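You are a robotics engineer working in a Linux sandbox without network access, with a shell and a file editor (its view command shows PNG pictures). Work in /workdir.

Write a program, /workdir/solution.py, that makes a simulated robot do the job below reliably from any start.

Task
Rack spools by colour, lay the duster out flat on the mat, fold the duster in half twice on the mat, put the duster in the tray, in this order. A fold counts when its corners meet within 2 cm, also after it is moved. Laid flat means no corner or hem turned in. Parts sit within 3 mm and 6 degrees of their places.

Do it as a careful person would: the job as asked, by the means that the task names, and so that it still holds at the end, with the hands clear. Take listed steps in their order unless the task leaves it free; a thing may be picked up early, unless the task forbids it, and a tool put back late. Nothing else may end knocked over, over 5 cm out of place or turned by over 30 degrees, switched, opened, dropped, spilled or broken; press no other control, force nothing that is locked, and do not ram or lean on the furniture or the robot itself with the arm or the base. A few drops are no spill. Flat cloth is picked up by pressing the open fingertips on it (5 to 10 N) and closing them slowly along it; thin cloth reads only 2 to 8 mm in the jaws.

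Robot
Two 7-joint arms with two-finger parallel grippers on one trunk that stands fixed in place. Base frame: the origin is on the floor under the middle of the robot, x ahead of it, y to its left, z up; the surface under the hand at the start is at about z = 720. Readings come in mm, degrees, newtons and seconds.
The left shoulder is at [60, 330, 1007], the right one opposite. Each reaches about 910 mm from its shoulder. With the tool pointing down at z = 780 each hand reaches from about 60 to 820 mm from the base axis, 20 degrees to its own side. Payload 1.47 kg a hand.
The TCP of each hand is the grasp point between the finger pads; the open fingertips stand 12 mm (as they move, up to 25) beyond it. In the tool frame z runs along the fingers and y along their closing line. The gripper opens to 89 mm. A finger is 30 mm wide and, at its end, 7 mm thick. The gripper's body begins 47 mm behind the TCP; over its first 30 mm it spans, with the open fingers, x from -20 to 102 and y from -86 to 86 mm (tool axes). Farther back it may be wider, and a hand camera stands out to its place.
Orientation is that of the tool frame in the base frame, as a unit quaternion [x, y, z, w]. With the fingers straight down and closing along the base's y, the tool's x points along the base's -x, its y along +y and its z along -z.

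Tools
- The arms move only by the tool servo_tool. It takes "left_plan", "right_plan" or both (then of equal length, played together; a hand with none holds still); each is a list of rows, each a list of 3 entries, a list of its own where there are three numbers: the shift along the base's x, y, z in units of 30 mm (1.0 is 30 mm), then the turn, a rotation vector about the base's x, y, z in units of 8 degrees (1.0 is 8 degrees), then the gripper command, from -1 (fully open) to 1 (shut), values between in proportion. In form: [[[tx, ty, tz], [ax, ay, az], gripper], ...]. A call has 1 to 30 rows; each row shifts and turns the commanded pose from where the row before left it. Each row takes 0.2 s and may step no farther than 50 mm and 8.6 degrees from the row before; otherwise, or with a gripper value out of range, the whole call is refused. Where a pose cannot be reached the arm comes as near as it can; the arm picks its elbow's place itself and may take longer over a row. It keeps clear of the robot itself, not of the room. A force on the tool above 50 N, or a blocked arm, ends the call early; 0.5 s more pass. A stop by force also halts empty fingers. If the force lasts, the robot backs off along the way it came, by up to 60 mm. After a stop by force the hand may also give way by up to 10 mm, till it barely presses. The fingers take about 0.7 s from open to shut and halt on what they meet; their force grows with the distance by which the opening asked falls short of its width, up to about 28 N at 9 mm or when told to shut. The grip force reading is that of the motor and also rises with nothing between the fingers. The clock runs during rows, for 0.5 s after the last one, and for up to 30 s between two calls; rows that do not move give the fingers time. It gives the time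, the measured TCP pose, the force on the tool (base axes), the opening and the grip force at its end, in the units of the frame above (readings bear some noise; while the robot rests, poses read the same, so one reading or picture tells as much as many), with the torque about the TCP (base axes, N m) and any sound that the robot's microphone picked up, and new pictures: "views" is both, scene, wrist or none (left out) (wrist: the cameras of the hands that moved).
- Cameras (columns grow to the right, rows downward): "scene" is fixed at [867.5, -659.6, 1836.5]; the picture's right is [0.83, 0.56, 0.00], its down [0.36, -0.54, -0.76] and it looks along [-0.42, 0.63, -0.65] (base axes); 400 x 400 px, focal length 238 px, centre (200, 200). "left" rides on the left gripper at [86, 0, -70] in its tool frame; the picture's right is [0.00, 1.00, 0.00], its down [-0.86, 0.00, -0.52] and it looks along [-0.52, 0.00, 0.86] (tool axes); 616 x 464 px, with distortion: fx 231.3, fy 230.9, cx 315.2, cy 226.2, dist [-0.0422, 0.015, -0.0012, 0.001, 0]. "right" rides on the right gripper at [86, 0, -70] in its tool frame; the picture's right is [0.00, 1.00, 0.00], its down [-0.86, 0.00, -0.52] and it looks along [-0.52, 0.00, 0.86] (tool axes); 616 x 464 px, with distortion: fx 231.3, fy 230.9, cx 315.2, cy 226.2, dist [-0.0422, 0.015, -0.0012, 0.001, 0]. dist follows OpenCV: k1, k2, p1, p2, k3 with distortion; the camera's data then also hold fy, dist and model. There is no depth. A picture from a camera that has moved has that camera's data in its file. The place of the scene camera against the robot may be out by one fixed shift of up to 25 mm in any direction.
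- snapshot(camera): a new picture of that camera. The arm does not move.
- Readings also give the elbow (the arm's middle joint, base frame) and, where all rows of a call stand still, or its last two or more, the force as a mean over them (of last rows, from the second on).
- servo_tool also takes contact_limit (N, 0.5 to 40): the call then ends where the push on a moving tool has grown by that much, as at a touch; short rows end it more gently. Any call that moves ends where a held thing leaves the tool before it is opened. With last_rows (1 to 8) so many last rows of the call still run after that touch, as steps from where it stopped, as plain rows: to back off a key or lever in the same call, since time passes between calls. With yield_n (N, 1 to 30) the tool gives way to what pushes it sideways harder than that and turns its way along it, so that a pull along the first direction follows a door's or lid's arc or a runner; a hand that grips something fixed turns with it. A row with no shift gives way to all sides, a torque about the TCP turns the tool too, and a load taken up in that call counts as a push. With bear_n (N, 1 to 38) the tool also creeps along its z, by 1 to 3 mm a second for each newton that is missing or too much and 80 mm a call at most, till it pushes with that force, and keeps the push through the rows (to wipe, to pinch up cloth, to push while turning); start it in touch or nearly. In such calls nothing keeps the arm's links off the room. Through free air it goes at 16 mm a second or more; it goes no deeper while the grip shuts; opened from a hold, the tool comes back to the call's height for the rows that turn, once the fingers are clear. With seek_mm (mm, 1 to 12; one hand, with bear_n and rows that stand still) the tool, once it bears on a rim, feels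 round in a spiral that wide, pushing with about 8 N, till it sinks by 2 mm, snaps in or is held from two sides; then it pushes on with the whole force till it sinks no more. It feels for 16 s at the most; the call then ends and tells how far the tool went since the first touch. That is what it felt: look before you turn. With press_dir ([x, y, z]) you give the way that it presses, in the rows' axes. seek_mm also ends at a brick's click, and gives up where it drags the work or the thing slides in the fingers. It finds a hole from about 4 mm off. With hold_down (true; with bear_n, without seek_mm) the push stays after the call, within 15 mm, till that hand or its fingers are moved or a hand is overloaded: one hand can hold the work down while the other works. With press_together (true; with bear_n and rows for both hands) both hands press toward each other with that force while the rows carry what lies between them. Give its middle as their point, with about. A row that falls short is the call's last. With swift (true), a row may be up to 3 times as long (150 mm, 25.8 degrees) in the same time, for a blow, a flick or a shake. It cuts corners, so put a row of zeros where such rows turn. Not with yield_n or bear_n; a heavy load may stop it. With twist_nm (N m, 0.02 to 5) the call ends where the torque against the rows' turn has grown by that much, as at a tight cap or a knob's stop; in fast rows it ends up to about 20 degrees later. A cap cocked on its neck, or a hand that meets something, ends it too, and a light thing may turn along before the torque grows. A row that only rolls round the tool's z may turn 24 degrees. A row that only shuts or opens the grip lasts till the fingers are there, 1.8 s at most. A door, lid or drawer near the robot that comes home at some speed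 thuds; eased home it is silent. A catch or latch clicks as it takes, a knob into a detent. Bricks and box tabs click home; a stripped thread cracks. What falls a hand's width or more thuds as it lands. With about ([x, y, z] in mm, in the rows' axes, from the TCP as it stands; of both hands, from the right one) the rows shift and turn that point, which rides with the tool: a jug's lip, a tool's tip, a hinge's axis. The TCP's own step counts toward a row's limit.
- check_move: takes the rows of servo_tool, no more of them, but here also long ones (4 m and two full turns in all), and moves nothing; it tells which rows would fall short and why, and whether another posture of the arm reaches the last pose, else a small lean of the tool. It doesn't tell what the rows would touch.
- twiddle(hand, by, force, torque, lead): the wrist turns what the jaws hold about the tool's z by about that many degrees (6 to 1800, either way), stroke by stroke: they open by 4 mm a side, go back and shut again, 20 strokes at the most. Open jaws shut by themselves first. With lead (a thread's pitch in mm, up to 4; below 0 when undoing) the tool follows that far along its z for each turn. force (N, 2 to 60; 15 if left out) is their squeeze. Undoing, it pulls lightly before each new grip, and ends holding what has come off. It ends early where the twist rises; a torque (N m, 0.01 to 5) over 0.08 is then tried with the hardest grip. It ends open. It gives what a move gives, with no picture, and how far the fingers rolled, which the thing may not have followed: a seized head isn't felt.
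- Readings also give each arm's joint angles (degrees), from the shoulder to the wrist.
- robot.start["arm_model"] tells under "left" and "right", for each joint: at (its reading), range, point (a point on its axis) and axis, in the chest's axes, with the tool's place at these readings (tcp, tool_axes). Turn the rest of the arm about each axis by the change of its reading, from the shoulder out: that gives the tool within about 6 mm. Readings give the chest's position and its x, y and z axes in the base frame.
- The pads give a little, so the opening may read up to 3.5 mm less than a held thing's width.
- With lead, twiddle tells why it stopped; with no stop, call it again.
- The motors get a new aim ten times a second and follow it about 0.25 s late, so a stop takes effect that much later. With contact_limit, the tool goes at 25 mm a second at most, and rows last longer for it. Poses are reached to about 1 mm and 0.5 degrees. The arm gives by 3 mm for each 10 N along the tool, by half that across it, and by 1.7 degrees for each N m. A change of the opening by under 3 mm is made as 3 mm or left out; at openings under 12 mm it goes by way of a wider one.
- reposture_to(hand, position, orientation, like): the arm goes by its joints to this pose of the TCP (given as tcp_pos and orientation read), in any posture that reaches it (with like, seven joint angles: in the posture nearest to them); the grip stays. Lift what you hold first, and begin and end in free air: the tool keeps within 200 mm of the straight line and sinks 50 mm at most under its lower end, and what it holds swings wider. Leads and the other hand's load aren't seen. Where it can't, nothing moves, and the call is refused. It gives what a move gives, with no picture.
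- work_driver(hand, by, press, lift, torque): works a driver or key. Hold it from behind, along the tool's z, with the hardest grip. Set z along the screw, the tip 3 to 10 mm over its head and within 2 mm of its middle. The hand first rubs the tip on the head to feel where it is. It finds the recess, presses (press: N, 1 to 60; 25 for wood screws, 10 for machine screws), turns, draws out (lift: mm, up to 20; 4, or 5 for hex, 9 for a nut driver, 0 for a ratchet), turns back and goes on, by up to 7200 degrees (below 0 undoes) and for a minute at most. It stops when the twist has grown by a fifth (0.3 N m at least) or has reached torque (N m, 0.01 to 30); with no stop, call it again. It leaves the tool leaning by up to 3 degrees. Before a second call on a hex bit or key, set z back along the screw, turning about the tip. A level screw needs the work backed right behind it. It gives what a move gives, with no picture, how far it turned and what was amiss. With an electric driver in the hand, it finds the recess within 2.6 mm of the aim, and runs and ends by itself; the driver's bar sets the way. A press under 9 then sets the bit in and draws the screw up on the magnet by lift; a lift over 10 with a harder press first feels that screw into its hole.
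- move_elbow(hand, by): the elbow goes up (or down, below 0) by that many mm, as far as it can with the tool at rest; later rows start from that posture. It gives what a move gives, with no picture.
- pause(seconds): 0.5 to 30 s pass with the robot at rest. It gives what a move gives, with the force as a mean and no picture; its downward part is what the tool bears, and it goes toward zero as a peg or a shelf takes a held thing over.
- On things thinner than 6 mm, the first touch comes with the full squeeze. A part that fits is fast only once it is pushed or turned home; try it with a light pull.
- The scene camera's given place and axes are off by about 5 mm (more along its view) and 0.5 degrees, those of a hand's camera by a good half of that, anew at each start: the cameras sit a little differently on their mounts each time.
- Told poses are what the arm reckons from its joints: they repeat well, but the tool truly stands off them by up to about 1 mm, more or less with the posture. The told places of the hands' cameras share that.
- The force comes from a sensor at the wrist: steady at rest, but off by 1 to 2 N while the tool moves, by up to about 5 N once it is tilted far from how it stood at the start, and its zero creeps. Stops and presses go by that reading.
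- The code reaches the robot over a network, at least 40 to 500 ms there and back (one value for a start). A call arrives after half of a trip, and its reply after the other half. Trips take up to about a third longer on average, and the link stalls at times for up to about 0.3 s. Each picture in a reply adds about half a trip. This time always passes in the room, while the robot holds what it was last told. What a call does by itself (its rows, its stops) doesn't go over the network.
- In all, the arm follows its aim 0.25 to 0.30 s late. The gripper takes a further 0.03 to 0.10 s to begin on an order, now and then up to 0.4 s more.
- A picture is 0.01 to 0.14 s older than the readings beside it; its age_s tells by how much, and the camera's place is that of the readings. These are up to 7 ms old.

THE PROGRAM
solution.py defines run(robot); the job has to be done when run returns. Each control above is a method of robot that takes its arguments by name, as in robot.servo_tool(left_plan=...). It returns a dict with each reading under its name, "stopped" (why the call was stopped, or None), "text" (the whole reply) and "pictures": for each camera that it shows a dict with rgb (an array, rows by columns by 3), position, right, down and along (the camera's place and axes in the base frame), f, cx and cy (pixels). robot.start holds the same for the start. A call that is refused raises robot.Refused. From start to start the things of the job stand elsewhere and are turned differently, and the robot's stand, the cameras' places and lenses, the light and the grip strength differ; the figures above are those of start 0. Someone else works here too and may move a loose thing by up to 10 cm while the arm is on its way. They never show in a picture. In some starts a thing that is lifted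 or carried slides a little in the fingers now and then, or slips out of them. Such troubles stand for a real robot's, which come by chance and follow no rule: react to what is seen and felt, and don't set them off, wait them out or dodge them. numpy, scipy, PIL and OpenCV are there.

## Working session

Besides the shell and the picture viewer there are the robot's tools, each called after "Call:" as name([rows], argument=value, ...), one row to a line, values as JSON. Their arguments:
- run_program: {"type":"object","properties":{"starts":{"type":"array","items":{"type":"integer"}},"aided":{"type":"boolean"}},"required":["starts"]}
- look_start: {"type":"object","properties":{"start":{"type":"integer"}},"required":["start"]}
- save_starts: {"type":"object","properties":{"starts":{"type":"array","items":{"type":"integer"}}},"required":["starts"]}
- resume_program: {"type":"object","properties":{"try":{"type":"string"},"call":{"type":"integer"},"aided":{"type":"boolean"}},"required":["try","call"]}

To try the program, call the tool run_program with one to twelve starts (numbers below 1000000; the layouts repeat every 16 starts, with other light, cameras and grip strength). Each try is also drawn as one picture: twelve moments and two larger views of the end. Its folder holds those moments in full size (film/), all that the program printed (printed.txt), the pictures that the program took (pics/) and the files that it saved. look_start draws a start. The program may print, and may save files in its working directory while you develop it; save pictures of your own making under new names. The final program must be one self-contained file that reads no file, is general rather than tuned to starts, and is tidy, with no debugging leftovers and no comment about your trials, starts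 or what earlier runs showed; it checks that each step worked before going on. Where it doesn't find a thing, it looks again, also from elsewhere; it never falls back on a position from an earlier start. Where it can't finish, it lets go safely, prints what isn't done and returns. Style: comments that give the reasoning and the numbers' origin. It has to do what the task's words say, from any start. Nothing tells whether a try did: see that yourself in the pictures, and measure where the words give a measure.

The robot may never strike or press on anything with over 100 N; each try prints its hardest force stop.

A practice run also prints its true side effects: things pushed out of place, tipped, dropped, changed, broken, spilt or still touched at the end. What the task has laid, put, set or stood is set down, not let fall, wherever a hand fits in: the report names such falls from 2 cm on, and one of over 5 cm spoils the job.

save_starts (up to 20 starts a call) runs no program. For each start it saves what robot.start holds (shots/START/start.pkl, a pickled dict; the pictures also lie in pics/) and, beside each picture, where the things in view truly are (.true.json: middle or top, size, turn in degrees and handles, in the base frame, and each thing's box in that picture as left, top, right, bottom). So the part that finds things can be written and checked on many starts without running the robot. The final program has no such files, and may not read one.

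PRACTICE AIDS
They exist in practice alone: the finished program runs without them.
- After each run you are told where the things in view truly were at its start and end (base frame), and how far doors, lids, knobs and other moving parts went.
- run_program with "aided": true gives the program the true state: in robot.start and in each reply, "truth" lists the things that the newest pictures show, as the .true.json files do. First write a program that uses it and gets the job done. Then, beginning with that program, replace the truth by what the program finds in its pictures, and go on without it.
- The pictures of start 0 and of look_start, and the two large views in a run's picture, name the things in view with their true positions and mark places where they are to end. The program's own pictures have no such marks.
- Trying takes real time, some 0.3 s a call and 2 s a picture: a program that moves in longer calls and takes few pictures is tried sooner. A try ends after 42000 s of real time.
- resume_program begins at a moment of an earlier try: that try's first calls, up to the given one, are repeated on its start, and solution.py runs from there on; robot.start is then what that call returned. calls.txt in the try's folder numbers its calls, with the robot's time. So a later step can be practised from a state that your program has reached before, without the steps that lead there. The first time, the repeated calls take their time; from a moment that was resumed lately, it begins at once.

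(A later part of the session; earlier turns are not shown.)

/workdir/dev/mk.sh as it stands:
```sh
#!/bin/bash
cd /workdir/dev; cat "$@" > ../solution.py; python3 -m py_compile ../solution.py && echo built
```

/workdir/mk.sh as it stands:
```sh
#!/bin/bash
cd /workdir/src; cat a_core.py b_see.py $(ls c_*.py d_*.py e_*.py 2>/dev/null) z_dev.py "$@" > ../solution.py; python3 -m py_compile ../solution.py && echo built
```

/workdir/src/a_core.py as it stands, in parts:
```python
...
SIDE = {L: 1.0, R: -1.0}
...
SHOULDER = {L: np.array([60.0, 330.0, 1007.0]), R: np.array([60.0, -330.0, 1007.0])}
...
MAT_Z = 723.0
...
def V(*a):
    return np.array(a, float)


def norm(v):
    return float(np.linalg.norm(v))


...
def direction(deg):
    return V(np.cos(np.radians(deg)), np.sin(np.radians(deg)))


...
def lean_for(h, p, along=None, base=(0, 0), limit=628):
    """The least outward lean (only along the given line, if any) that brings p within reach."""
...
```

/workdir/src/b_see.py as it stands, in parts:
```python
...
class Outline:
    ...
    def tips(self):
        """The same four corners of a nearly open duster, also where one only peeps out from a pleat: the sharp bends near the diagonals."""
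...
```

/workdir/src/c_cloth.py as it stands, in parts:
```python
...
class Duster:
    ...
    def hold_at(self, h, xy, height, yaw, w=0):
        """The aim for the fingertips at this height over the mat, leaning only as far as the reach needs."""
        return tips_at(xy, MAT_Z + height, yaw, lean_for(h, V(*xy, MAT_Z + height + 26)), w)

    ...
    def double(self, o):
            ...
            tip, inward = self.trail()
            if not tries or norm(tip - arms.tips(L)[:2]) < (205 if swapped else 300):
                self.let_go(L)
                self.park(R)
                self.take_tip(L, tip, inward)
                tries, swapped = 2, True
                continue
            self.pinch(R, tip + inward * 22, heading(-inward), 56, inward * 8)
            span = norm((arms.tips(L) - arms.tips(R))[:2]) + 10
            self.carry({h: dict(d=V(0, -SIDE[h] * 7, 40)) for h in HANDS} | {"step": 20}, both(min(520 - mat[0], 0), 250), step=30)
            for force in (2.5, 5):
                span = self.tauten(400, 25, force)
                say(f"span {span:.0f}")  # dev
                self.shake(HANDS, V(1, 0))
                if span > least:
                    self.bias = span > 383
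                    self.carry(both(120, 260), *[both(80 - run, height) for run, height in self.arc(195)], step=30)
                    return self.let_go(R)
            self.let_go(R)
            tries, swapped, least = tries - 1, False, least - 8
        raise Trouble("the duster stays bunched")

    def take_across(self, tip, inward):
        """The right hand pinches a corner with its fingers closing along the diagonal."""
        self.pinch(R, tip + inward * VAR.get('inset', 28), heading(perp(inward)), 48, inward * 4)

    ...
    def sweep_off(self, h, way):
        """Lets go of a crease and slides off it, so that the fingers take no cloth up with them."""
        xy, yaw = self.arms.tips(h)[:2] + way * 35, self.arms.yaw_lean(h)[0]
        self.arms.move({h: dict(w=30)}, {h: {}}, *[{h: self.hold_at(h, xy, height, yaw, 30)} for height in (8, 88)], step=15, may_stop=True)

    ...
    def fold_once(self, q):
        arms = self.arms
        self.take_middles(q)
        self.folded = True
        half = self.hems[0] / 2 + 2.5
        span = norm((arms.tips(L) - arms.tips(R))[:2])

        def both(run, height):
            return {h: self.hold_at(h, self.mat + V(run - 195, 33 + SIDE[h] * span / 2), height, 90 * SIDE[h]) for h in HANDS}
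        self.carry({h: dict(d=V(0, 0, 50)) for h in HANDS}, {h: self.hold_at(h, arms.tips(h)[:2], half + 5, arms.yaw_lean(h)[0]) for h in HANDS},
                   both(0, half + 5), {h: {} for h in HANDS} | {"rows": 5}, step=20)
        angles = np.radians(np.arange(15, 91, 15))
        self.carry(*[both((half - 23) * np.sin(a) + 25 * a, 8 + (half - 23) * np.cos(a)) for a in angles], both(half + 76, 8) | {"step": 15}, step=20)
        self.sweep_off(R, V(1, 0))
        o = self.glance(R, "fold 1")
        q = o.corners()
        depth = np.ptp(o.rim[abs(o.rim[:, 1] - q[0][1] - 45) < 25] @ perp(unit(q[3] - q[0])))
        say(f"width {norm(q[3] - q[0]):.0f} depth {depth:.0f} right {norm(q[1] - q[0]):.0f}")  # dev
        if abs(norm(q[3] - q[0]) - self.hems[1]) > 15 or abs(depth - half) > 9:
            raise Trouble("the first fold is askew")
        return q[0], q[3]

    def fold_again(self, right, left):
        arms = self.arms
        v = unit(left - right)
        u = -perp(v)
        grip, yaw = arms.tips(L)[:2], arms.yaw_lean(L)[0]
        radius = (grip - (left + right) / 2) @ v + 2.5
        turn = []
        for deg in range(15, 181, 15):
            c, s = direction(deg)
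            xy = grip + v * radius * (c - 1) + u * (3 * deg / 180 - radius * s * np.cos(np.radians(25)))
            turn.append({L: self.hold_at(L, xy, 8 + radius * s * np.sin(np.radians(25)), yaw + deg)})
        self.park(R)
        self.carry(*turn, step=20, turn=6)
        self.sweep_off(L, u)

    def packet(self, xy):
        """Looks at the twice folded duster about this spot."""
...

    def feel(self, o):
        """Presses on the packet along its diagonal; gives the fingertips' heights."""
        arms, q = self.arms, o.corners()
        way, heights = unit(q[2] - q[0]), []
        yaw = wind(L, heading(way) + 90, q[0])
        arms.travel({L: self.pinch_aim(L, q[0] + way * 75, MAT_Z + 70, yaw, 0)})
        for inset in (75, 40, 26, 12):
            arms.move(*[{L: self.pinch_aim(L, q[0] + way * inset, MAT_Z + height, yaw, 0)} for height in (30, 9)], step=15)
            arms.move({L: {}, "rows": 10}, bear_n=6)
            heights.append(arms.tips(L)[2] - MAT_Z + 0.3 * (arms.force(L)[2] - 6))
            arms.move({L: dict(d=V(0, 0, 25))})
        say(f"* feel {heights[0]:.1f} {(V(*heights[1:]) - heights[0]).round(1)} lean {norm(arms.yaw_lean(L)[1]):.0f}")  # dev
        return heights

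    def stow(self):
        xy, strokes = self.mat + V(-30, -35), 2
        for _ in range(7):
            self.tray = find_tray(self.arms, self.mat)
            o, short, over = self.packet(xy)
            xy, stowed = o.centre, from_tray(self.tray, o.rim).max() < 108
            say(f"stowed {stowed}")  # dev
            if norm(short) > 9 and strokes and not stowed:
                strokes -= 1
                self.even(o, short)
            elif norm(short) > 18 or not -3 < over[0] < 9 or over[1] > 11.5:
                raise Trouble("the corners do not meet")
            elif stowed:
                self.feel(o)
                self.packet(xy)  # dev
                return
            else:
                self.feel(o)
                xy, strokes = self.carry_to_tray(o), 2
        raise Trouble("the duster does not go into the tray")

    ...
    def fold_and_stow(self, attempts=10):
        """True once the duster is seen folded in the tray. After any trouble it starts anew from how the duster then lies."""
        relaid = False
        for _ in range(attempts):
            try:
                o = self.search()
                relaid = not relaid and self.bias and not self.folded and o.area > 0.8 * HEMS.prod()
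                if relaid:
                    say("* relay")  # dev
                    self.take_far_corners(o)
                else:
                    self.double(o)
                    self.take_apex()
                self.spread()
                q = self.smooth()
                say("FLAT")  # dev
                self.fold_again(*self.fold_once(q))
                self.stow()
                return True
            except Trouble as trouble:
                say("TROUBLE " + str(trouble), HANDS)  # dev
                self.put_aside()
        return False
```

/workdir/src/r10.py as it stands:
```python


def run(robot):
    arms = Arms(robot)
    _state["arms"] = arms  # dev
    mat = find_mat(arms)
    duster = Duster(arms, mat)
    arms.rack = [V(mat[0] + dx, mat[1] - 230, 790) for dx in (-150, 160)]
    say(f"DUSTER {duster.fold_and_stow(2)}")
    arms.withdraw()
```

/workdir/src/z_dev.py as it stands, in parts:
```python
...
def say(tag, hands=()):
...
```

```bash
cd /workdir; sed -n 305,328p src/c_cloth.py; cat src/d_spool.py
```

```text
        for run, height in ((0, 262), (22, 225), (80, 190), (150, 155), (215, 112), (265, 62), (295, 15)):
            up = height / 270
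            legs.append(both(start + V(run, 0), height, 1, up) | {R: both(start + V(run * VAR.get("short", 0.95), 0), max(height, 20), 1, up)[R]})
        self.carry(*legs, step=30)
        self.carry({h: self.pinch_aim(h, arms.tips(h)[:2], MAT_Z + 3, yaw[h] + turn, 0) for h in HANDS}, step=9)
        peek("laid")  # dev
        self.unpinch(L, R)

    def take_far_corners(self, o):
        right, left = o.tips()[1:3]
        self.take_tip(L, left, o.wedge(left)[0])
        self.take_across(right, o.wedge(right)[0])

    def unpinch(self, *hands):
        """Opens the fingers while they press down, so that they draw the pinched ridge flat again."""
        self.arms.move({h: {} for h in hands} | {"rows": 3}, bear_n=5)
        self.arms.move(*[{h: dict(w=w, d=V(0, 0, -2.25)) for h in hands} | {"rows": rows} for w, rows in ((36, 4), (50, 3))], may_stop=True)
        say("unpinch", HANDS)  # dev
        self.arms.move({h: dict(d=V(0, 0, 90)) for h in hands}, may_stop=True)

    def stroke(self, corner, tip, inward, shift, depth=10, under=False):
        """The stroke that takes a corner's tip by this shift, as an entry for drag."""
        h, start = R if corner < 2 else L, tip + inward * (depth + 4 * under)
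        end = self.mat + np.clip(start + shift - inward * 10 * under - self.mat, (-170, -160), 168)


SPOOL_R, SPOOL_H = 23.2, 52.0
DISC_R, DISC_Z, PEG_Z = 27.0, 738.5, 778.0
GRIP_DEPTH = 15.0


def ring(centre, radius, n=48):
    return np.asarray(centre, float) + level(np.multiply.outer(np.atleast_1d(radius), direction(np.arange(n) * 360 / n).T), 0)


def rim_pixels(view, centre, radius, span):
    """Pixels of the sharpest colour step on 48 spokes about a level circle."""
    r = radius + np.arange(-span - 1, span + 1.01, 0.25)
    rgb, clear = view.sample(ring(centre, r))
    step = cv2.blur(np.linalg.norm(rgb[8:].astype(float) - rgb[:-8], axis=2), (1, 5))
    weight = np.maximum(step - 0.6 * step.max(0), 0) * (abs(r[4:-4, None] - r[4:-4][step.argmax(0)]) < 2.5) + 1e-9
    at = r[4:-4] @ weight / weight.sum(0)
    return view.pixels(centre + (ring((0, 0, 0), 1)[0] * at[:, None])[clear.all(0) & (step.max(0) > 8)])


def fit_circle(view, centre, radius, span=5.0):
    """A level circle near the guess: its centre, its radius and the share of its rim that was seen."""
    q, share = V(*centre[:2], radius), 0.0
    for reach in (span, 2.5):
        px = rim_pixels(view, V(*q[:2], centre[2]), q[2], reach)
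        if len(px) < 16:
            return centre, radius, 0.0
        xy = view.on_plane(px, centre[2])[:, :2]
        fit = least_squares(lambda c: np.linalg.norm(xy - c[:2], axis=1) - c[2], q, loss="cauchy", f_scale=0.5)
        q, share = fit.x, np.sum(abs(fit.fun) < 1.0) / 48
    return V(*q[:2], centre[2]), q[2], share


def peaks(score, least, apart):
    top = (score >= cv2.dilate(score, np.ones((apart, apart)))) & (score > least)
    return sorted(np.argwhere(top)[:, ::-1], key=lambda c: -score[c[1], c[0]])


def colour_at(view, pts):
    rgb, clear = view.sample(np.reshape(pts, (1, -1, 3)))
    return np.median(rgb[clear], axis=0) if clear.sum() >= 6 else None


def find_flanges(view, centre, half, z):
    """Spool tops near level z: an even, pale ring round a dark bore. Gives each one's centre and radius as drawn on that level."""
    plan = Plan(centre, half, z, 1.5)
    rgb, clear = plan.draw(view)
    pale = rgb.min(2).astype(np.float32) + 1
    r = np.hypot(*np.mgrid[-12:13, -12:13]) * plan.scale
    face, bore = (((r > a) & (r < b)) / np.sum((r > a) & (r < b)) for a, b in ((9, 18), (-1, 3.5)))
    mean = cv2.filter2D(pale, -1, face)
    spread = np.sqrt(np.maximum(cv2.filter2D(pale * pale, -1, face) - mean * mean, 0))
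    score = (mean - cv2.filter2D(pale, -1, bore) - 2 * spread) / (mean + 20) * clear * (cv2.filter2D(rgb.max(2).astype(np.float32), -1, face) < 1.35 * mean)
    found = []
    for cell in peaks(score, 0.3, 15)[:12]:
        c, radius, share = fit_circle(view, V(*plan.mm(cell), z), SPOOL_R)
        if share > 0.5 and abs(radius - SPOOL_R) < 5 and norm(c[:2] - plan.mm(cell)) < 4:
            found.append((c, radius))
    return found


def find_discs(view, centre, half):
    """The rack's free pegs: round patches with wood about them. Gives each one's centre and colour."""
    plan = Plan(centre, half, DISC_Z, 2.0)
    rgb, clear = plan.draw(view)
    soft = cv2.GaussianBlur(rgb.astype(np.float32), (0, 0), 0.7)
    score = 0
    for u in direction(np.arange(0, 360, 15)).T:
        inner, outer = (np.roll(soft, np.round(u * r / plan.scale).astype(int), (0, 1)) for r in (DISC_R - 4, DISC_R + 3))
        score = score + np.minimum(np.linalg.norm(inner - outer, axis=2) / 35, 1) / 24
    found = []
    for cell in peaks(cv2.GaussianBlur(score * clear, (0, 0), 1.0), 0.6, 15)[:20]:
        c, radius, share = fit_circle(view, V(*plan.mm(cell), DISC_Z), DISC_R, 4)
        if share > 0.55 and abs(radius - DISC_R) < 1.5:
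            wood, colour = colour_at(view, ring(c, DISC_R + 3)), colour_at(view, ring(c, (14, 21)))
            if wood is not None and blueness(wood) < blueness(np.median(rgb[clear], axis=0)) - 0.04:
                found.append((c, colour))
    return found


def thread_colour(view, top, others):
    """The colour of the thread on the side that faces the camera, where no flange hides it; None if too little shows."""
    facing = heading(view.eye[:2] - top[:2])
    pts = np.array([[*(top[:2] + 19 * direction(facing + a)), top[2] - d] for a in range(-40, 41, 10) for d in range(10, 45, 3)])
    seen = np.ones(len(pts), bool)
    for c, depths in [(top, (0,))] + [(c, (0, 15, 30)) for c in others if c is not top]:
        for z in c[2] - V(*depths):
            cross = pts + (view.eye - pts) * ((z - pts[:, 2]) / (view.eye[2] - pts[:, 2]))[:, None]
            seen &= (np.linalg.norm(cross[:, :2] - c[:2], axis=1) > SPOOL_R + 3) | (pts[:, 2] > z)
    return colour_at(view, pts[seen]) if seen.sum() >= 18 else None


def find_lying(view, centre, half, z, step):
    """Spools on their side with the axis at level z: even thread between two pale rims. Gives score, centre and heading, best first."""
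    soft = cv2.GaussianBlur(view.rgb, (0, 0), 0.7).astype(np.float32)
    layers = np.dstack([soft, cv2.dilate(soft.min(2), np.ones((2, 2)))])
    # Rows of three points over the top: the middle of each flange's rim, then the thread, which lies 2.5 mm deeper.
    model = np.array([[a, *(r * direction(up))] for a, r in ((-24.5, 22.5), (24.5, 22.5), (-17, 20), (-6, 20), (6, 20), (17, 20)) for up in (55, 90, 125)])
    plan = Plan(centre, half, z + 20, step)
    rgb, clear = plan.draw(view)
    wide = Plan(centre, 200, z, 10).draw(view)
    odd = clear & (np.linalg.norm(rgb - np.median(wide[0][wide[1]], axis=0), axis=2) > 20)
    if not odd.any():
        return []
    score, axis = np.zeros(odd.shape, np.float32), np.zeros(odd.shape)
    for turn in np.arange(0, 180, 4 * step):
        pts = level(plan.xy[odd][:30000], z)[:, None] + Rot.from_euler("z", turn, degrees=True).apply(model)
        got = cv2.remap(layers, view.pixels(pts).astype(np.float32), None, cv2.INTER_LINEAR)
        rim, thread = got[:, :6, 3].reshape(-1, 2, 3).mean(2).min(1), got[:, 6:, :3]
        new = np.zeros_like(score)
        new.flat[np.flatnonzero(odd)[:30000]] = (rim - thread.min(2).mean(1) - 2 * thread.std(1).mean(1)) / (rim + 60)
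        score, axis = np.maximum(score, new), np.where(new > score, turn, axis)
    found = []
    for c, r in peaks(score, 0.08, int(30 / step)):
        good = (np.linalg.norm(plan.xy - plan.xy[r, c], axis=2) < 14) & (score > 0.8 * score[r, c])
        found.append((score[r, c], V(*plan.xy[good].mean(0), z), heading(direction(2 * axis[good]).sum(1)) / 2))
    return found


def tone(rgb, white):
    """A colour as hue (a unit vector that shrinks to nothing for greys) and lightness, judged against a white of the same picture."""
    r, g, b = (np.asarray(rgb, float) + 12) / (np.asarray(white, float) + 12)
    hue = V(r - (g + b) / 2, 0.87 * (g - b)) / (r + g + b)
    return V(*(hue / max(norm(hue), 0.15)), (r + g + b) / 3)


def merge(items, within):
    """Groups (place, value) pairs that lie together: their mean place and the mean of the values that are known."""
    groups = []
    for place, value in items:
        near = [g for g in groups if norm(g[0][0] - place) < within]
        (near[0] if near else groups.append([]) or groups[-1]).append((place, value))
    known = [[v for _, v in g if v is not None] for g in groups]
    return [(np.mean([p for p, _ in g], axis=0), np.mean(k, axis=0) if k else None) for g, k in zip(groups, known)]


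def even_row(marks):
    """The evenly spaced straight row that most of these points lie on: its places from the near end on, or [] if there is none."""
    marks, best = np.reshape(marks, (-1, 3)), []
    for a, b in combinations(marks, 2):
        if 2 * DISC_R < norm(b - a) < 3 * DISC_R:
            start, step = a, (b - a) * np.sign(b[0] - a[0])
            for within in (14, 5, 4):
                k = np.round((marks - start) @ step / (step @ step))
                on = np.linalg.norm(marks - start - np.outer(k, step), axis=1) < within
                if len(set(k[on])) > 1:
                    step, start = np.polyfit(k[on], marks[on], 1)
            if len(set(k[on])) > max(len(best) - 1, 2) and np.ptp(k[on]) < len(set(k[on])) + 2:
                best = list(start + np.outer(np.arange(k[on].min(), k[on].max() + 1), step))
    return best


class Spools:
    """Puts each spool on the peg of its colour, with the right hand."""

    def __init__(self, arms, mat):
        self.arms, self.mat = arms, V(*mat[:2])
        self.field = self.mat + V(55, -240), (275, 420)
        self.loose, self.racked, self.pegs, self.views, self.maybe = [], [], [], [], []
        self.home = None

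    def survey(self, shift=(0, 0)):
        """Looks from both sides of the field, so that every spool shows its thread at least once."""
        self.views = [look_from(self.arms, {R: (*(self.mat + V(dx, dy) + shift), 1050, yaw)})[0] for dx, dy, yaw in ((-50, -280, -90), (40, -380, -270))]
        discs = [find_discs(view, *self.field) for view in self.views]
        # A top at the rack's height is 18 mm nearer and so looks 1.3 mm wider than one over the table.
        tops = [[view.on_plane(view.pixels(c), (DISC_Z if radius > SPOOL_R + 0.85 else self.floor(c, False)) + SPOOL_H)[0]
                 for c, radius in find_flanges(view, *self.field, TABLE_Z + SPOOL_H)] for view in self.views]
        row = even_row([c for seen in discs for c, _ in seen] + [c - V(0, 0, SPOOL_H) for c in sum(tops, []) if c[2] > DISC_Z + SPOOL_H - 5])
        if len(row) == len(self.pegs):
            self.pegs = [(c, colour) for c, (_, colour) in zip(row, self.pegs)]
        elif len(row) > len(self.pegs) and not self.racked:
            self.pegs = [(c, None) for c in row]
        elif row:
            step = row[1] - row[0]
            self.pegs = [(row[0] + step * np.round((c - row[0]) @ step / (step @ step)), colour) for c, colour in self.pegs]
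        spools, paints = [], []
        for view, seen, here in zip(self.views, discs, tops):
            seen = [(d, colour) for d, colour in seen if self.on_peg(d + V(0, 0, SPOOL_H))]
            # The white disc with its peg looks like a spool's top too.
            here = [c for c in here if self.on_peg(c) or all(norm(view.pixels(c) - view.pixels(d)) > 8 for d, _ in seen)]
            if here:
                white = np.median([colour_at(view, ring(c, (10, 16))) for c in here], axis=0)
                paints += [(c, tone(colour, white)) for c, colour in seen]
                spools += [(c, None if (colour := thread_colour(view, c, here)) is None else tone(colour, white)) for c in here]
        self.pegs = [(c, merge([(c, colour)] + paints, 12)[0][1] if colour is None else colour) for c, colour in self.pegs]
        spools = merge(spools, 12)
        self.racked = [c for c, _ in spools if self.on_peg(c)]
        self.loose = [s for s in spools if not self.on_peg(s[0])]
        say(f"survey loose {len(self.loose)} racked {len(self.racked)} pegs {len(self.pegs)} row {len(row)}")  # dev

    def floor(self, p, rack=True):
        """The height of what a spool would rest on at this place."""
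        if rack and any(norm(c[:2] - p[:2]) < 38 for c, _ in self.pegs):
            return DISC_Z
        return MAT_Z if max(abs(p[:2] - self.mat)) < 180 else TABLE_Z

    def on_peg(self, top):
        return any(norm(top - c - V(0, 0, SPOOL_H)) < 7 for c, _ in self.pegs)

    def free_pegs(self):
        return [p for p in self.pegs if not any(norm((c - p[0])[:2]) < 12 for c in self.racked)]

    def pairs(self):
        """Spools and pegs matched by colour. Thread is about 0.6 as light as the paint of its peg."""
        spools, pegs = ([t for t in things if t[1] is not None] for things in (self.loose, self.free_pegs()))
        cost = np.array([[norm(s[1] / [1, 1, 0.6] - p[1]) for p in pegs] for s in spools]).reshape(len(spools), len(pegs))
        return [(spools[i][0], pegs[j][0]) for i, j in zip(*linear_sum_assignment(cost)) if cost[i, j] < 0.6]

    def room(self, p, yaw, pitch, w=62):
        """How far the open hand stays from the other things when its TCP is at p; below 0 if it touches one or can't get there."""
        lean = direction(yaw) * pitch
        wrist = p + attitude(yaw, lean).apply([0, 0, -150])
        camera = p + attitude(yaw, lean).apply([115, 0, -60])
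        if yaw_room(R, yaw, p) < 15 or stretch_of(R, p, lean) > 632 or max(wrist[0] + 45, camera[0]) > self.mat[0] + 345:
            return -99.0
        fingers = [[x, (w / 2 + out) * s, z] for x in (-15, 0, 15) for s in (1, -1) for out, z in ((0, 22), (8, 22), (15, 0), (26, -25))]
        hand = p + attitude(yaw, lean).apply(fingers + [[x, y, -47] for x in (-20, 40, 102) for y in (-40, 0, 40)])
        things = [(c, SPOOL_R) for c in self.racked + [c for c, _ in self.loose] if norm((c - p)[:2]) > 20]
        things += [(c, 34) for c, _ in self.pegs] + [(V(*c[:2], PEG_Z), 4) for c, _ in self.pegs]
        return min([15.0] + [np.where(hand[:, 2] < c[2] + 3, np.linalg.norm(hand[:, :2] - c[:2], axis=1), 99).min() - r for c, r in things])

    def grasp(self, top, peg):
        """Room, yaw and pitch for taking a standing spool. The pitch stays as the hand turns, so it must suit the peg too."""
        pitches = [a for a in (0, -8, -16, -24, -32) if stretch_of(R, V(*peg[:2], 780), V(-a, 0)) < 630]
        options = [(self.room(top - V(0, 0, GRIP_DEPTH), yaw, pitch), yaw, pitch) for pitch in pitches for yaw in np.arange(-360, 30, 15.0)]
        return max(options, key=lambda o: o[0] + o[2] / 4 - abs(o[1] + 180) / 60, default=(-99.0, 0, 0))

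    def ease(self, top, peg):
        """Spools with room for the fingers and a free way to their peg go first, and among them those near the rack."""
        way = np.linspace(top[:2], peg[:2] - V(0, 72), 12)
        blocking = sum(np.linalg.norm(way - c[:2], axis=1).min() < 66 for c, _ in self.loose if c is not top)
        return min(self.grasp(top, peg)[0], 6) - 3 * blocking - 0.005 * abs(top[1] - peg[1])

    def holding(self):
        return self.arms.asked[R] == 0 and 38 < self.arms.gap(R) < 56

    def seize(self, p, yaw, pitch):
        """Comes straight down from above, feeling for anything in the way, and shuts."""
        arms = self.arms
        self.home = p, yaw, pitch
        arms.move({R: dict(p=V(*p[:2], max(p[2] + 50, 815)))})
        arms.move({R: dict(p=p)}, step=5, contact_limit=4)
        arms.move({R: dict(w=0)}, may_stop=True)
        if not self.holding():
            raise Trouble("the fingers did not close on the spool")
        self.loose = [s for s in self.loose if norm((s[0] - p)[:2]) > 20]

    def carry(self, stops, yaw, lean):
        """Carries a spool 10 mm over the table, so that it stays standing if it slips, and higher only over things in the way."""
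        path = [self.arms.pos(R)[:2]]
        for stop in stops:
            path += list(np.linspace(path[-1], stop[:2], 2 + int(norm(stop[:2] - path[-1]) / 20))[1:])
        # (top, how near the spool or the fingers come to touch it, room to leave). A spool can slide by 39 mm and still be held.
        things = [(c, 50, 41) for c in self.racked + [c for c, _ in self.loose]] + [(c, 66, 10) for c in self.racked + [c for c, _ in self.loose]]
        things += [(c, 62, 10) for c, _ in self.pegs] + [(V(*c[:2], PEG_Z), 40, 41) for c, _ in self.pegs]
        # While a spool is not accounted for it may lie anywhere.
        low = MAT_Z + 8 + 50 * (len(self.loose) + 1 < len(self.free_pegs()))
        foot = [max([low] + [c[2] + room for c, near, room in things if norm(c[:2] - xy) < near]) for xy in path]
        legs = [{R: dict(p=V(*xy, max(foot[max(i - 1, 0):i + 2]) + SPOOL_H - GRIP_DEPTH))} for i, xy in enumerate(path)]
        self.arms.move(legs[0], {R: dict(yaw=yaw, lean=lean)}, *legs[1:], {R: {}}, step=40, turn=16, swift=True)
        if not self.holding():
            raise Trouble("a spool slipped out")

    def take(self, top, peg):
        """Looks once more from just above the spool, since it may have been moved, and takes it. Gives the hand's pitch."""
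        for _ in range(3):
            room, yaw, pitch = self.grasp(top, peg)
            if room < -8:
                raise Trouble("the hand can't get at a spool")
            self.arms.travel({R: dict(p=V(*top[:2], top[2] + 64), yaw=yaw, lean=direction(yaw) * pitch, w=62)}, {R: {}, "rows": 2}, views="wrist")
            seen = [c for c, radius in find_flanges(self.arms.view(R), top, 18, top[2]) if abs(radius - SPOOL_R) < 1.5]
            if not seen:
                break
            top, moved = seen[0], norm(seen[0] - top)
            say(f"take room {room:.0f} moved {moved:.1f} {top.round(1)}", [R])  # dev
            if moved < 8:
                self.seize(top - V(0, 0, GRIP_DEPTH), yaw, pitch)
                return pitch
        raise Trouble("a spool has gone from its place")

    def sight(self, peg):
        """The peg's place from 200 mm above it, unless a spool stands on its disc."""
        if any(norm((c - peg)[:2]) < DISC_R + SPOOL_R for c, _ in self.loose):
            return peg
        view, = look_from(self.arms, {R: (peg[0] - 70, peg[1], 870, -180)})
        disc, _, share = fit_circle(view, peg, DISC_R)
        say(f"disc {(disc - peg).round(1)} share {share:.2f}")  # dev
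        if share < 0.5 or norm(disc - peg) > 5:
            raise Trouble("a peg is not where it was")
        return disc

    def put(self, disc, pitch):
        """Comes to the peg from beside the rack, with the fingers closing across it, and lowers the spool until it stands."""
        arms = self.arms
        self.carry([disc + V(0, 72 * np.sign(arms.pos(R)[1] - disc[1]), 0), disc], -180, V(-pitch, 0))
        seat = disc + V(0, 0, SPOOL_H - GRIP_DEPTH)
        for second in (False, True):
            if second:
                arms.move({R: {}, "rows": 3}, bear_n=8, seek_mm=5, press_dir=[0, 0, -1], may_stop=True)
            arms.move({R: dict(z=seat[2] - 8)}, step=5, contact_limit=6, may_stop=True)
            high = arms.pos(R)[2] - seat[2]
            say(f"down {(arms.pos(R) - seat).round(1)}")  # dev
            # On the peg's top it stops 40 mm high, and is then worth a search for the bore; higher, it has slid and is better taken anew.
            if not self.holding() or not -6 < high < 45:
                break
            if high < 36:
                self.release()
                self.racked.append(disc + V(0, 0, SPOOL_H))
                return
        raise Trouble("a spool does not go on its peg")

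    def set_down(self, p, yaw, pitch, tip_to=None):
        """Carries the spool to this pose, and lowers it until it rests."""
        self.carry([p], yaw, direction(yaw) * pitch)
        if tip_to is not None:
            self.arms.move({R: dict(z=self.arms.pos(R)[2] + 6)}, {R: dict(lean=direction(yaw) * tip_to)}, {R: {}})
        self.arms.move({R: dict(z=p[2] - 8)}, step=5, contact_limit=4, may_stop=True)
        self.release()

    def release(self):
        arms = self.arms
        arms.move({R: dict(w=min(max(arms.gap(R) + 16, 60), 70))}, may_stop=True)
        arms.move({R: dict(z=max(arms.pos(R)[2], 845))}, step=25, may_stop=True)

    def fallen(self):
        """A spool that lies on its side: whatever looks like one in the survey is checked from straight above."""
        standing = [c - V(0, 0, d) for c in self.racked + [c for c, _ in self.loose] for d in (0, 26, 52)]
        maybe = [(score, c) for view in self.views for score, c, _ in find_lying(view, *self.field, TABLE_Z + 22.5, 3.0)
                 if all(norm(view.pixels(c) - view.pixels(s)) > 12 for s in standing)]
        log("maybe", [(round(float(s), 2), c[:2].round().tolist()) for s, c in maybe])  # dev
        self.maybe = [c for c, score in sorted(merge([(c, score) for score, c in maybe], 25), key=lambda m: -m[1])[:5]]
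        for c in self.maybe:
            for _ in range(2):
                yaw = azimuth(R, c) - 180
                view, = look_from(self.arms, {R: (*(c[:2] + 70 * direction(yaw)), 890, yaw)})
                found = find_lying(view, c, 30, self.floor(c) + 22.5, 1.0)
                log("close", c.round(), [(round(float(s), 2), p.round(1).tolist(), round(a)) for s, p, a in found[:2]])  # dev
                if not found or found[0][0] < 0.15:
                    break
                if norm((found[0][1] - c)[:2]) < 12:
                    return found[0][1:]
                c = found[0][1]
        return None

    def stand_up(self, centre, axis):
        """Takes a lying spool and stands it on a free place, or just lays it there if only a grip by its ends finds room.

        With the camera side down the hand may lean 20 degrees before it meets the table, with it up 68; the two make a quarter turn.
        """
        p = centre + V(0, 0, 10)
        options = [(self.room(p, yaw, pitch, w) - cost, yaw, pitch, w, along) for along, pitch, w, cost in ((0, 20, 62, 0), (0, 0, 62, 9), (90, 0, 70, 9))
                   for yaw in wind(R, axis + along + V(0, 180), p)]
        _, yaw, pitch, w, along = max(options)
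        say(f"stand {[round(o[0]) for o in options]}")  # dev
        if self.room(p, yaw, pitch, w) < -8:
            raise Trouble("the hand can't get at a fallen spool")
        self.arms.travel({R: dict(p=V(*p[:2], 850), yaw=yaw, lean=direction(yaw) * pitch, w=w)})
        self.seize(p, yaw, pitch)
        # Places on the spool's own side of the rack; the one with the most room for the spool and the wrist behind it is taken.
        side = np.sign(p[1] - self.pegs[0][0][1])
        spots = [V(x, self.pegs[0][0][1] + side * dy, TABLE_Z + 28) for x in (500, 600) for dy in (150, 250)]
        others = [c for c in self.maybe + [c for c, _ in self.loose] if norm((c - p)[:2]) > 30]
        spot = max(spots, key=lambda s: min([120] + [norm(c[:2] - s[:2] + V(back, 0)) for c in others for back in (0, 80, 160)]))
        self.set_down(spot, along - 180, pitch, -68 if pitch else None)

    def rack_all(self):
        """True once a survey shows a spool on every peg. Each round of trouble starts from a new survey, from a new place."""
        fruitless = 0
        for attempt in range(16):
            try:
                self.survey(direction(137 * attempt) * 45 * (attempt > 1))
                pairs = self.pairs()
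                if self.pegs and not self.free_pegs() and not self.loose:
                    return True
                # A fallen spool goes first, as it could lie in the way of the others.
                if len(self.loose) < len(self.free_pegs()) and (lying := self.fallen()):
                    self.stand_up(*lying)
                    continue
                if not pairs and (fruitless := fruitless + 1) > 3:
                    break
                while pairs:
                    top, peg = pairs.pop(max(range(len(pairs)), key=lambda i: self.ease(*pairs[i])))
                    disc = self.sight(peg)
                    self.put(disc, self.take(top, disc))
            except Trouble as trouble:
                say("trouble " + str(trouble), [R])  # dev
                self.clear_hand()
        return False

    def clear_hand(self):
        """After trouble: a spool that is still held goes back to where it came from."""
        try:
            if self.holding():
                self.set_down(*self.home)
        except Trouble:
            pass
        self.release()
```

```bash
cd /workdir; cp src/c_cloth.py dev/c_cloth_126.py; python3 - <<'E'
import re
p='src/c_cloth.py'; s=open(p).read()
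s=s.replace("VAR.get('inset', 28)","29").replace('VAR.get("short", 0.95)','0.95')
a=s.index("    def feel(self, o):"); b=s.index("    def stow(self):")
s=s[:a]+s[b:]
s=s.replace("""                self.feel(o)
                self.packet(xy)  # dev
                return""","""                return""").replace("""                self.feel(o)
                xy, strokes""","""                xy, strokes""")
s=s.replace("""        span = norm((arms.tips(L) - arms.tips(R))[:2])

        def both(run, height):
            return {h: self.hold_at(h, self.mat + V(run - 195, 33 + SIDE[h] * span / 2), height, 90 * SIDE[h]) for h in HANDS}
""","""        span = norm((arms.tips(L) - arms.tips(R))[:2])
        aside = SHOULDER[L][1] - self.mat[1] - 33 + span / 2
        crease = np.clip(SHOULDER[L][0] + np.sqrt(max(750 ** 2 - aside ** 2, 0)) - self.mat[0], -10, 29)
        start = max(crease - half - 76, -222)

        def both(run, height):
            return {h: self.hold_at(h, self.mat + V(start + run, 33 + SIDE[h] * span / 2), height, 90 * SIDE[h]) for h in HANDS}
""").replace("both(half + 76, 8) | {","both(crease - start, 8) | {")
s=s.replace("""        turn = []
        for deg in range(15, 181, 15):
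            c, s = direction(deg)
            xy = grip + v * radius * (c - 1) + u * (3 * deg / 180 - radius""","""        beyond = 0.5 - 0.25 * norm(lean_for(L, V(*grip - 2 * radius * v, MAT_Z + 34)))
        say(f"* u {beyond:.1f}")  # dev
        turn = []
        for deg in range(15, 181, 15):
            c, s = direction(deg)
            xy = grip + v * radius * (c - 1) + u * (beyond * deg / 180 - radius""")
s=s.replace("""        self.sweep_off(L, u)
""","""        self.sweep_off(L, u)
        return right + (u + v) * 70
""").replace("""    def stow(self):
        xy, strokes = self.mat + V(-30, -35), 2""","""    def stow(self, xy):
        strokes = 2""").replace("""                self.fold_again(*self.fold_once(q))
                self.stow()""","""                self.stow(self.fold_again(*self.fold_once(q)))""")
open(p,'w').write(s)
E
diff dev/c_cloth_126.py src/c_cloth.py; ./mk.sh r10.py
```

```text
263c263
<         self.pinch(R, tip + inward * VAR.get('inset', 28), heading(perp(inward)), 48, inward * 4)
---
>         self.pinch(R, tip + inward * 29, heading(perp(inward)), 48, inward * 4)
307c307
<             legs.append(both(start + V(run, 0), height, 1, up) | {R: both(start + V(run * VAR.get("short", 0.95), 0), max(height, 20), 1, up)[R]})
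---
>             legs.append(both(start + V(run, 0), height, 1, up) | {R: both(start + V(run * 0.95, 0), max(height, 20), 1, up)[R]})
430a431,433
>         aside = SHOULDER[L][1] - self.mat[1] - 33 + span / 2
>         crease = np.clip(SHOULDER[L][0] + np.sqrt(max(750 ** 2 - aside ** 2, 0)) - self.mat[0], -10, 29)
>         start = max(crease - half - 76, -222)
433c436
<             return {h: self.hold_at(h, self.mat + V(run - 195, 33 + SIDE[h] * span / 2), height, 90 * SIDE[h]) for h in HANDS}
---
>             return {h: self.hold_at(h, self.mat + V(start + run, 33 + SIDE[h] * span / 2), height, 90 * SIDE[h]) for h in HANDS}
437c440
<         self.carry(*[both((half - 23) * np.sin(a) + 25 * a, 8 + (half - 23) * np.cos(a)) for a in angles], both(half + 76, 8) | {"step": 15}, step=20)
---
>         self.carry(*[both((half - 23) * np.sin(a) + 25 * a, 8 + (half - 23) * np.cos(a)) for a in angles], both(crease - start, 8) | {"step": 15}, step=20)
452a456,457
>         beyond = 0.5 - 0.25 * norm(lean_for(L, V(*grip - 2 * radius * v, MAT_Z + 34)))
>         say(f"* u {beyond:.1f}")  # dev
456c461
<             xy = grip + v * radius * (c - 1) + u * (3 * deg / 180 - radius * s * np.cos(np.radians(25)))
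---
>             xy = grip + v * radius * (c - 1) + u * (beyond * deg / 180 - radius * s * np.cos(np.radians(25)))
460a466
>         return right + (u + v) * 70
516,531c522,523
<     def feel(self, o):
<         """Presses on the packet along its diagonal; gives the fingertips' heights."""
<         arms, q = self.arms, o.corners()
<         way, heights = unit(q[2] - q[0]), []
<         yaw = wind(L, heading(way) + 90, q[0])
<         arms.travel({L: self.pinch_aim(L, q[0] + way * 75, MAT_Z + 70, yaw, 0)})
<         for inset in (75, 40, 26, 12):
<             arms.move(*[{L: self.pinch_aim(L, q[0] + way * inset, MAT_Z + height, yaw, 0)} for height in (30, 9)], step=15)
<             arms.move({L: {}, "rows": 10}, bear_n=6)
<             heights.append(arms.tips(L)[2] - MAT_Z + 0.3 * (arms.force(L)[2] - 6))
<             arms.move({L: dict(d=V(0, 0, 25))})
<         say(f"* feel {heights[0]:.1f} {(V(*heights[1:]) - heights[0]).round(1)} lean {norm(arms.yaw_lean(L)[1]):.0f}")  # dev
<         return heights
< 
<     def stow(self):
<         xy, strokes = self.mat + V(-30, -35), 2
---
>     def stow(self, xy):
>         strokes = 2
543,544d534
<                 self.feel(o)
<                 self.packet(xy)  # dev
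547d536
<                 self.feel(o)
580,581c569
<                 self.fold_again(*self.fold_once(q))
<                 self.stow()
---
>                 self.stow(self.fold_again(*self.fold_once(q)))
built
```

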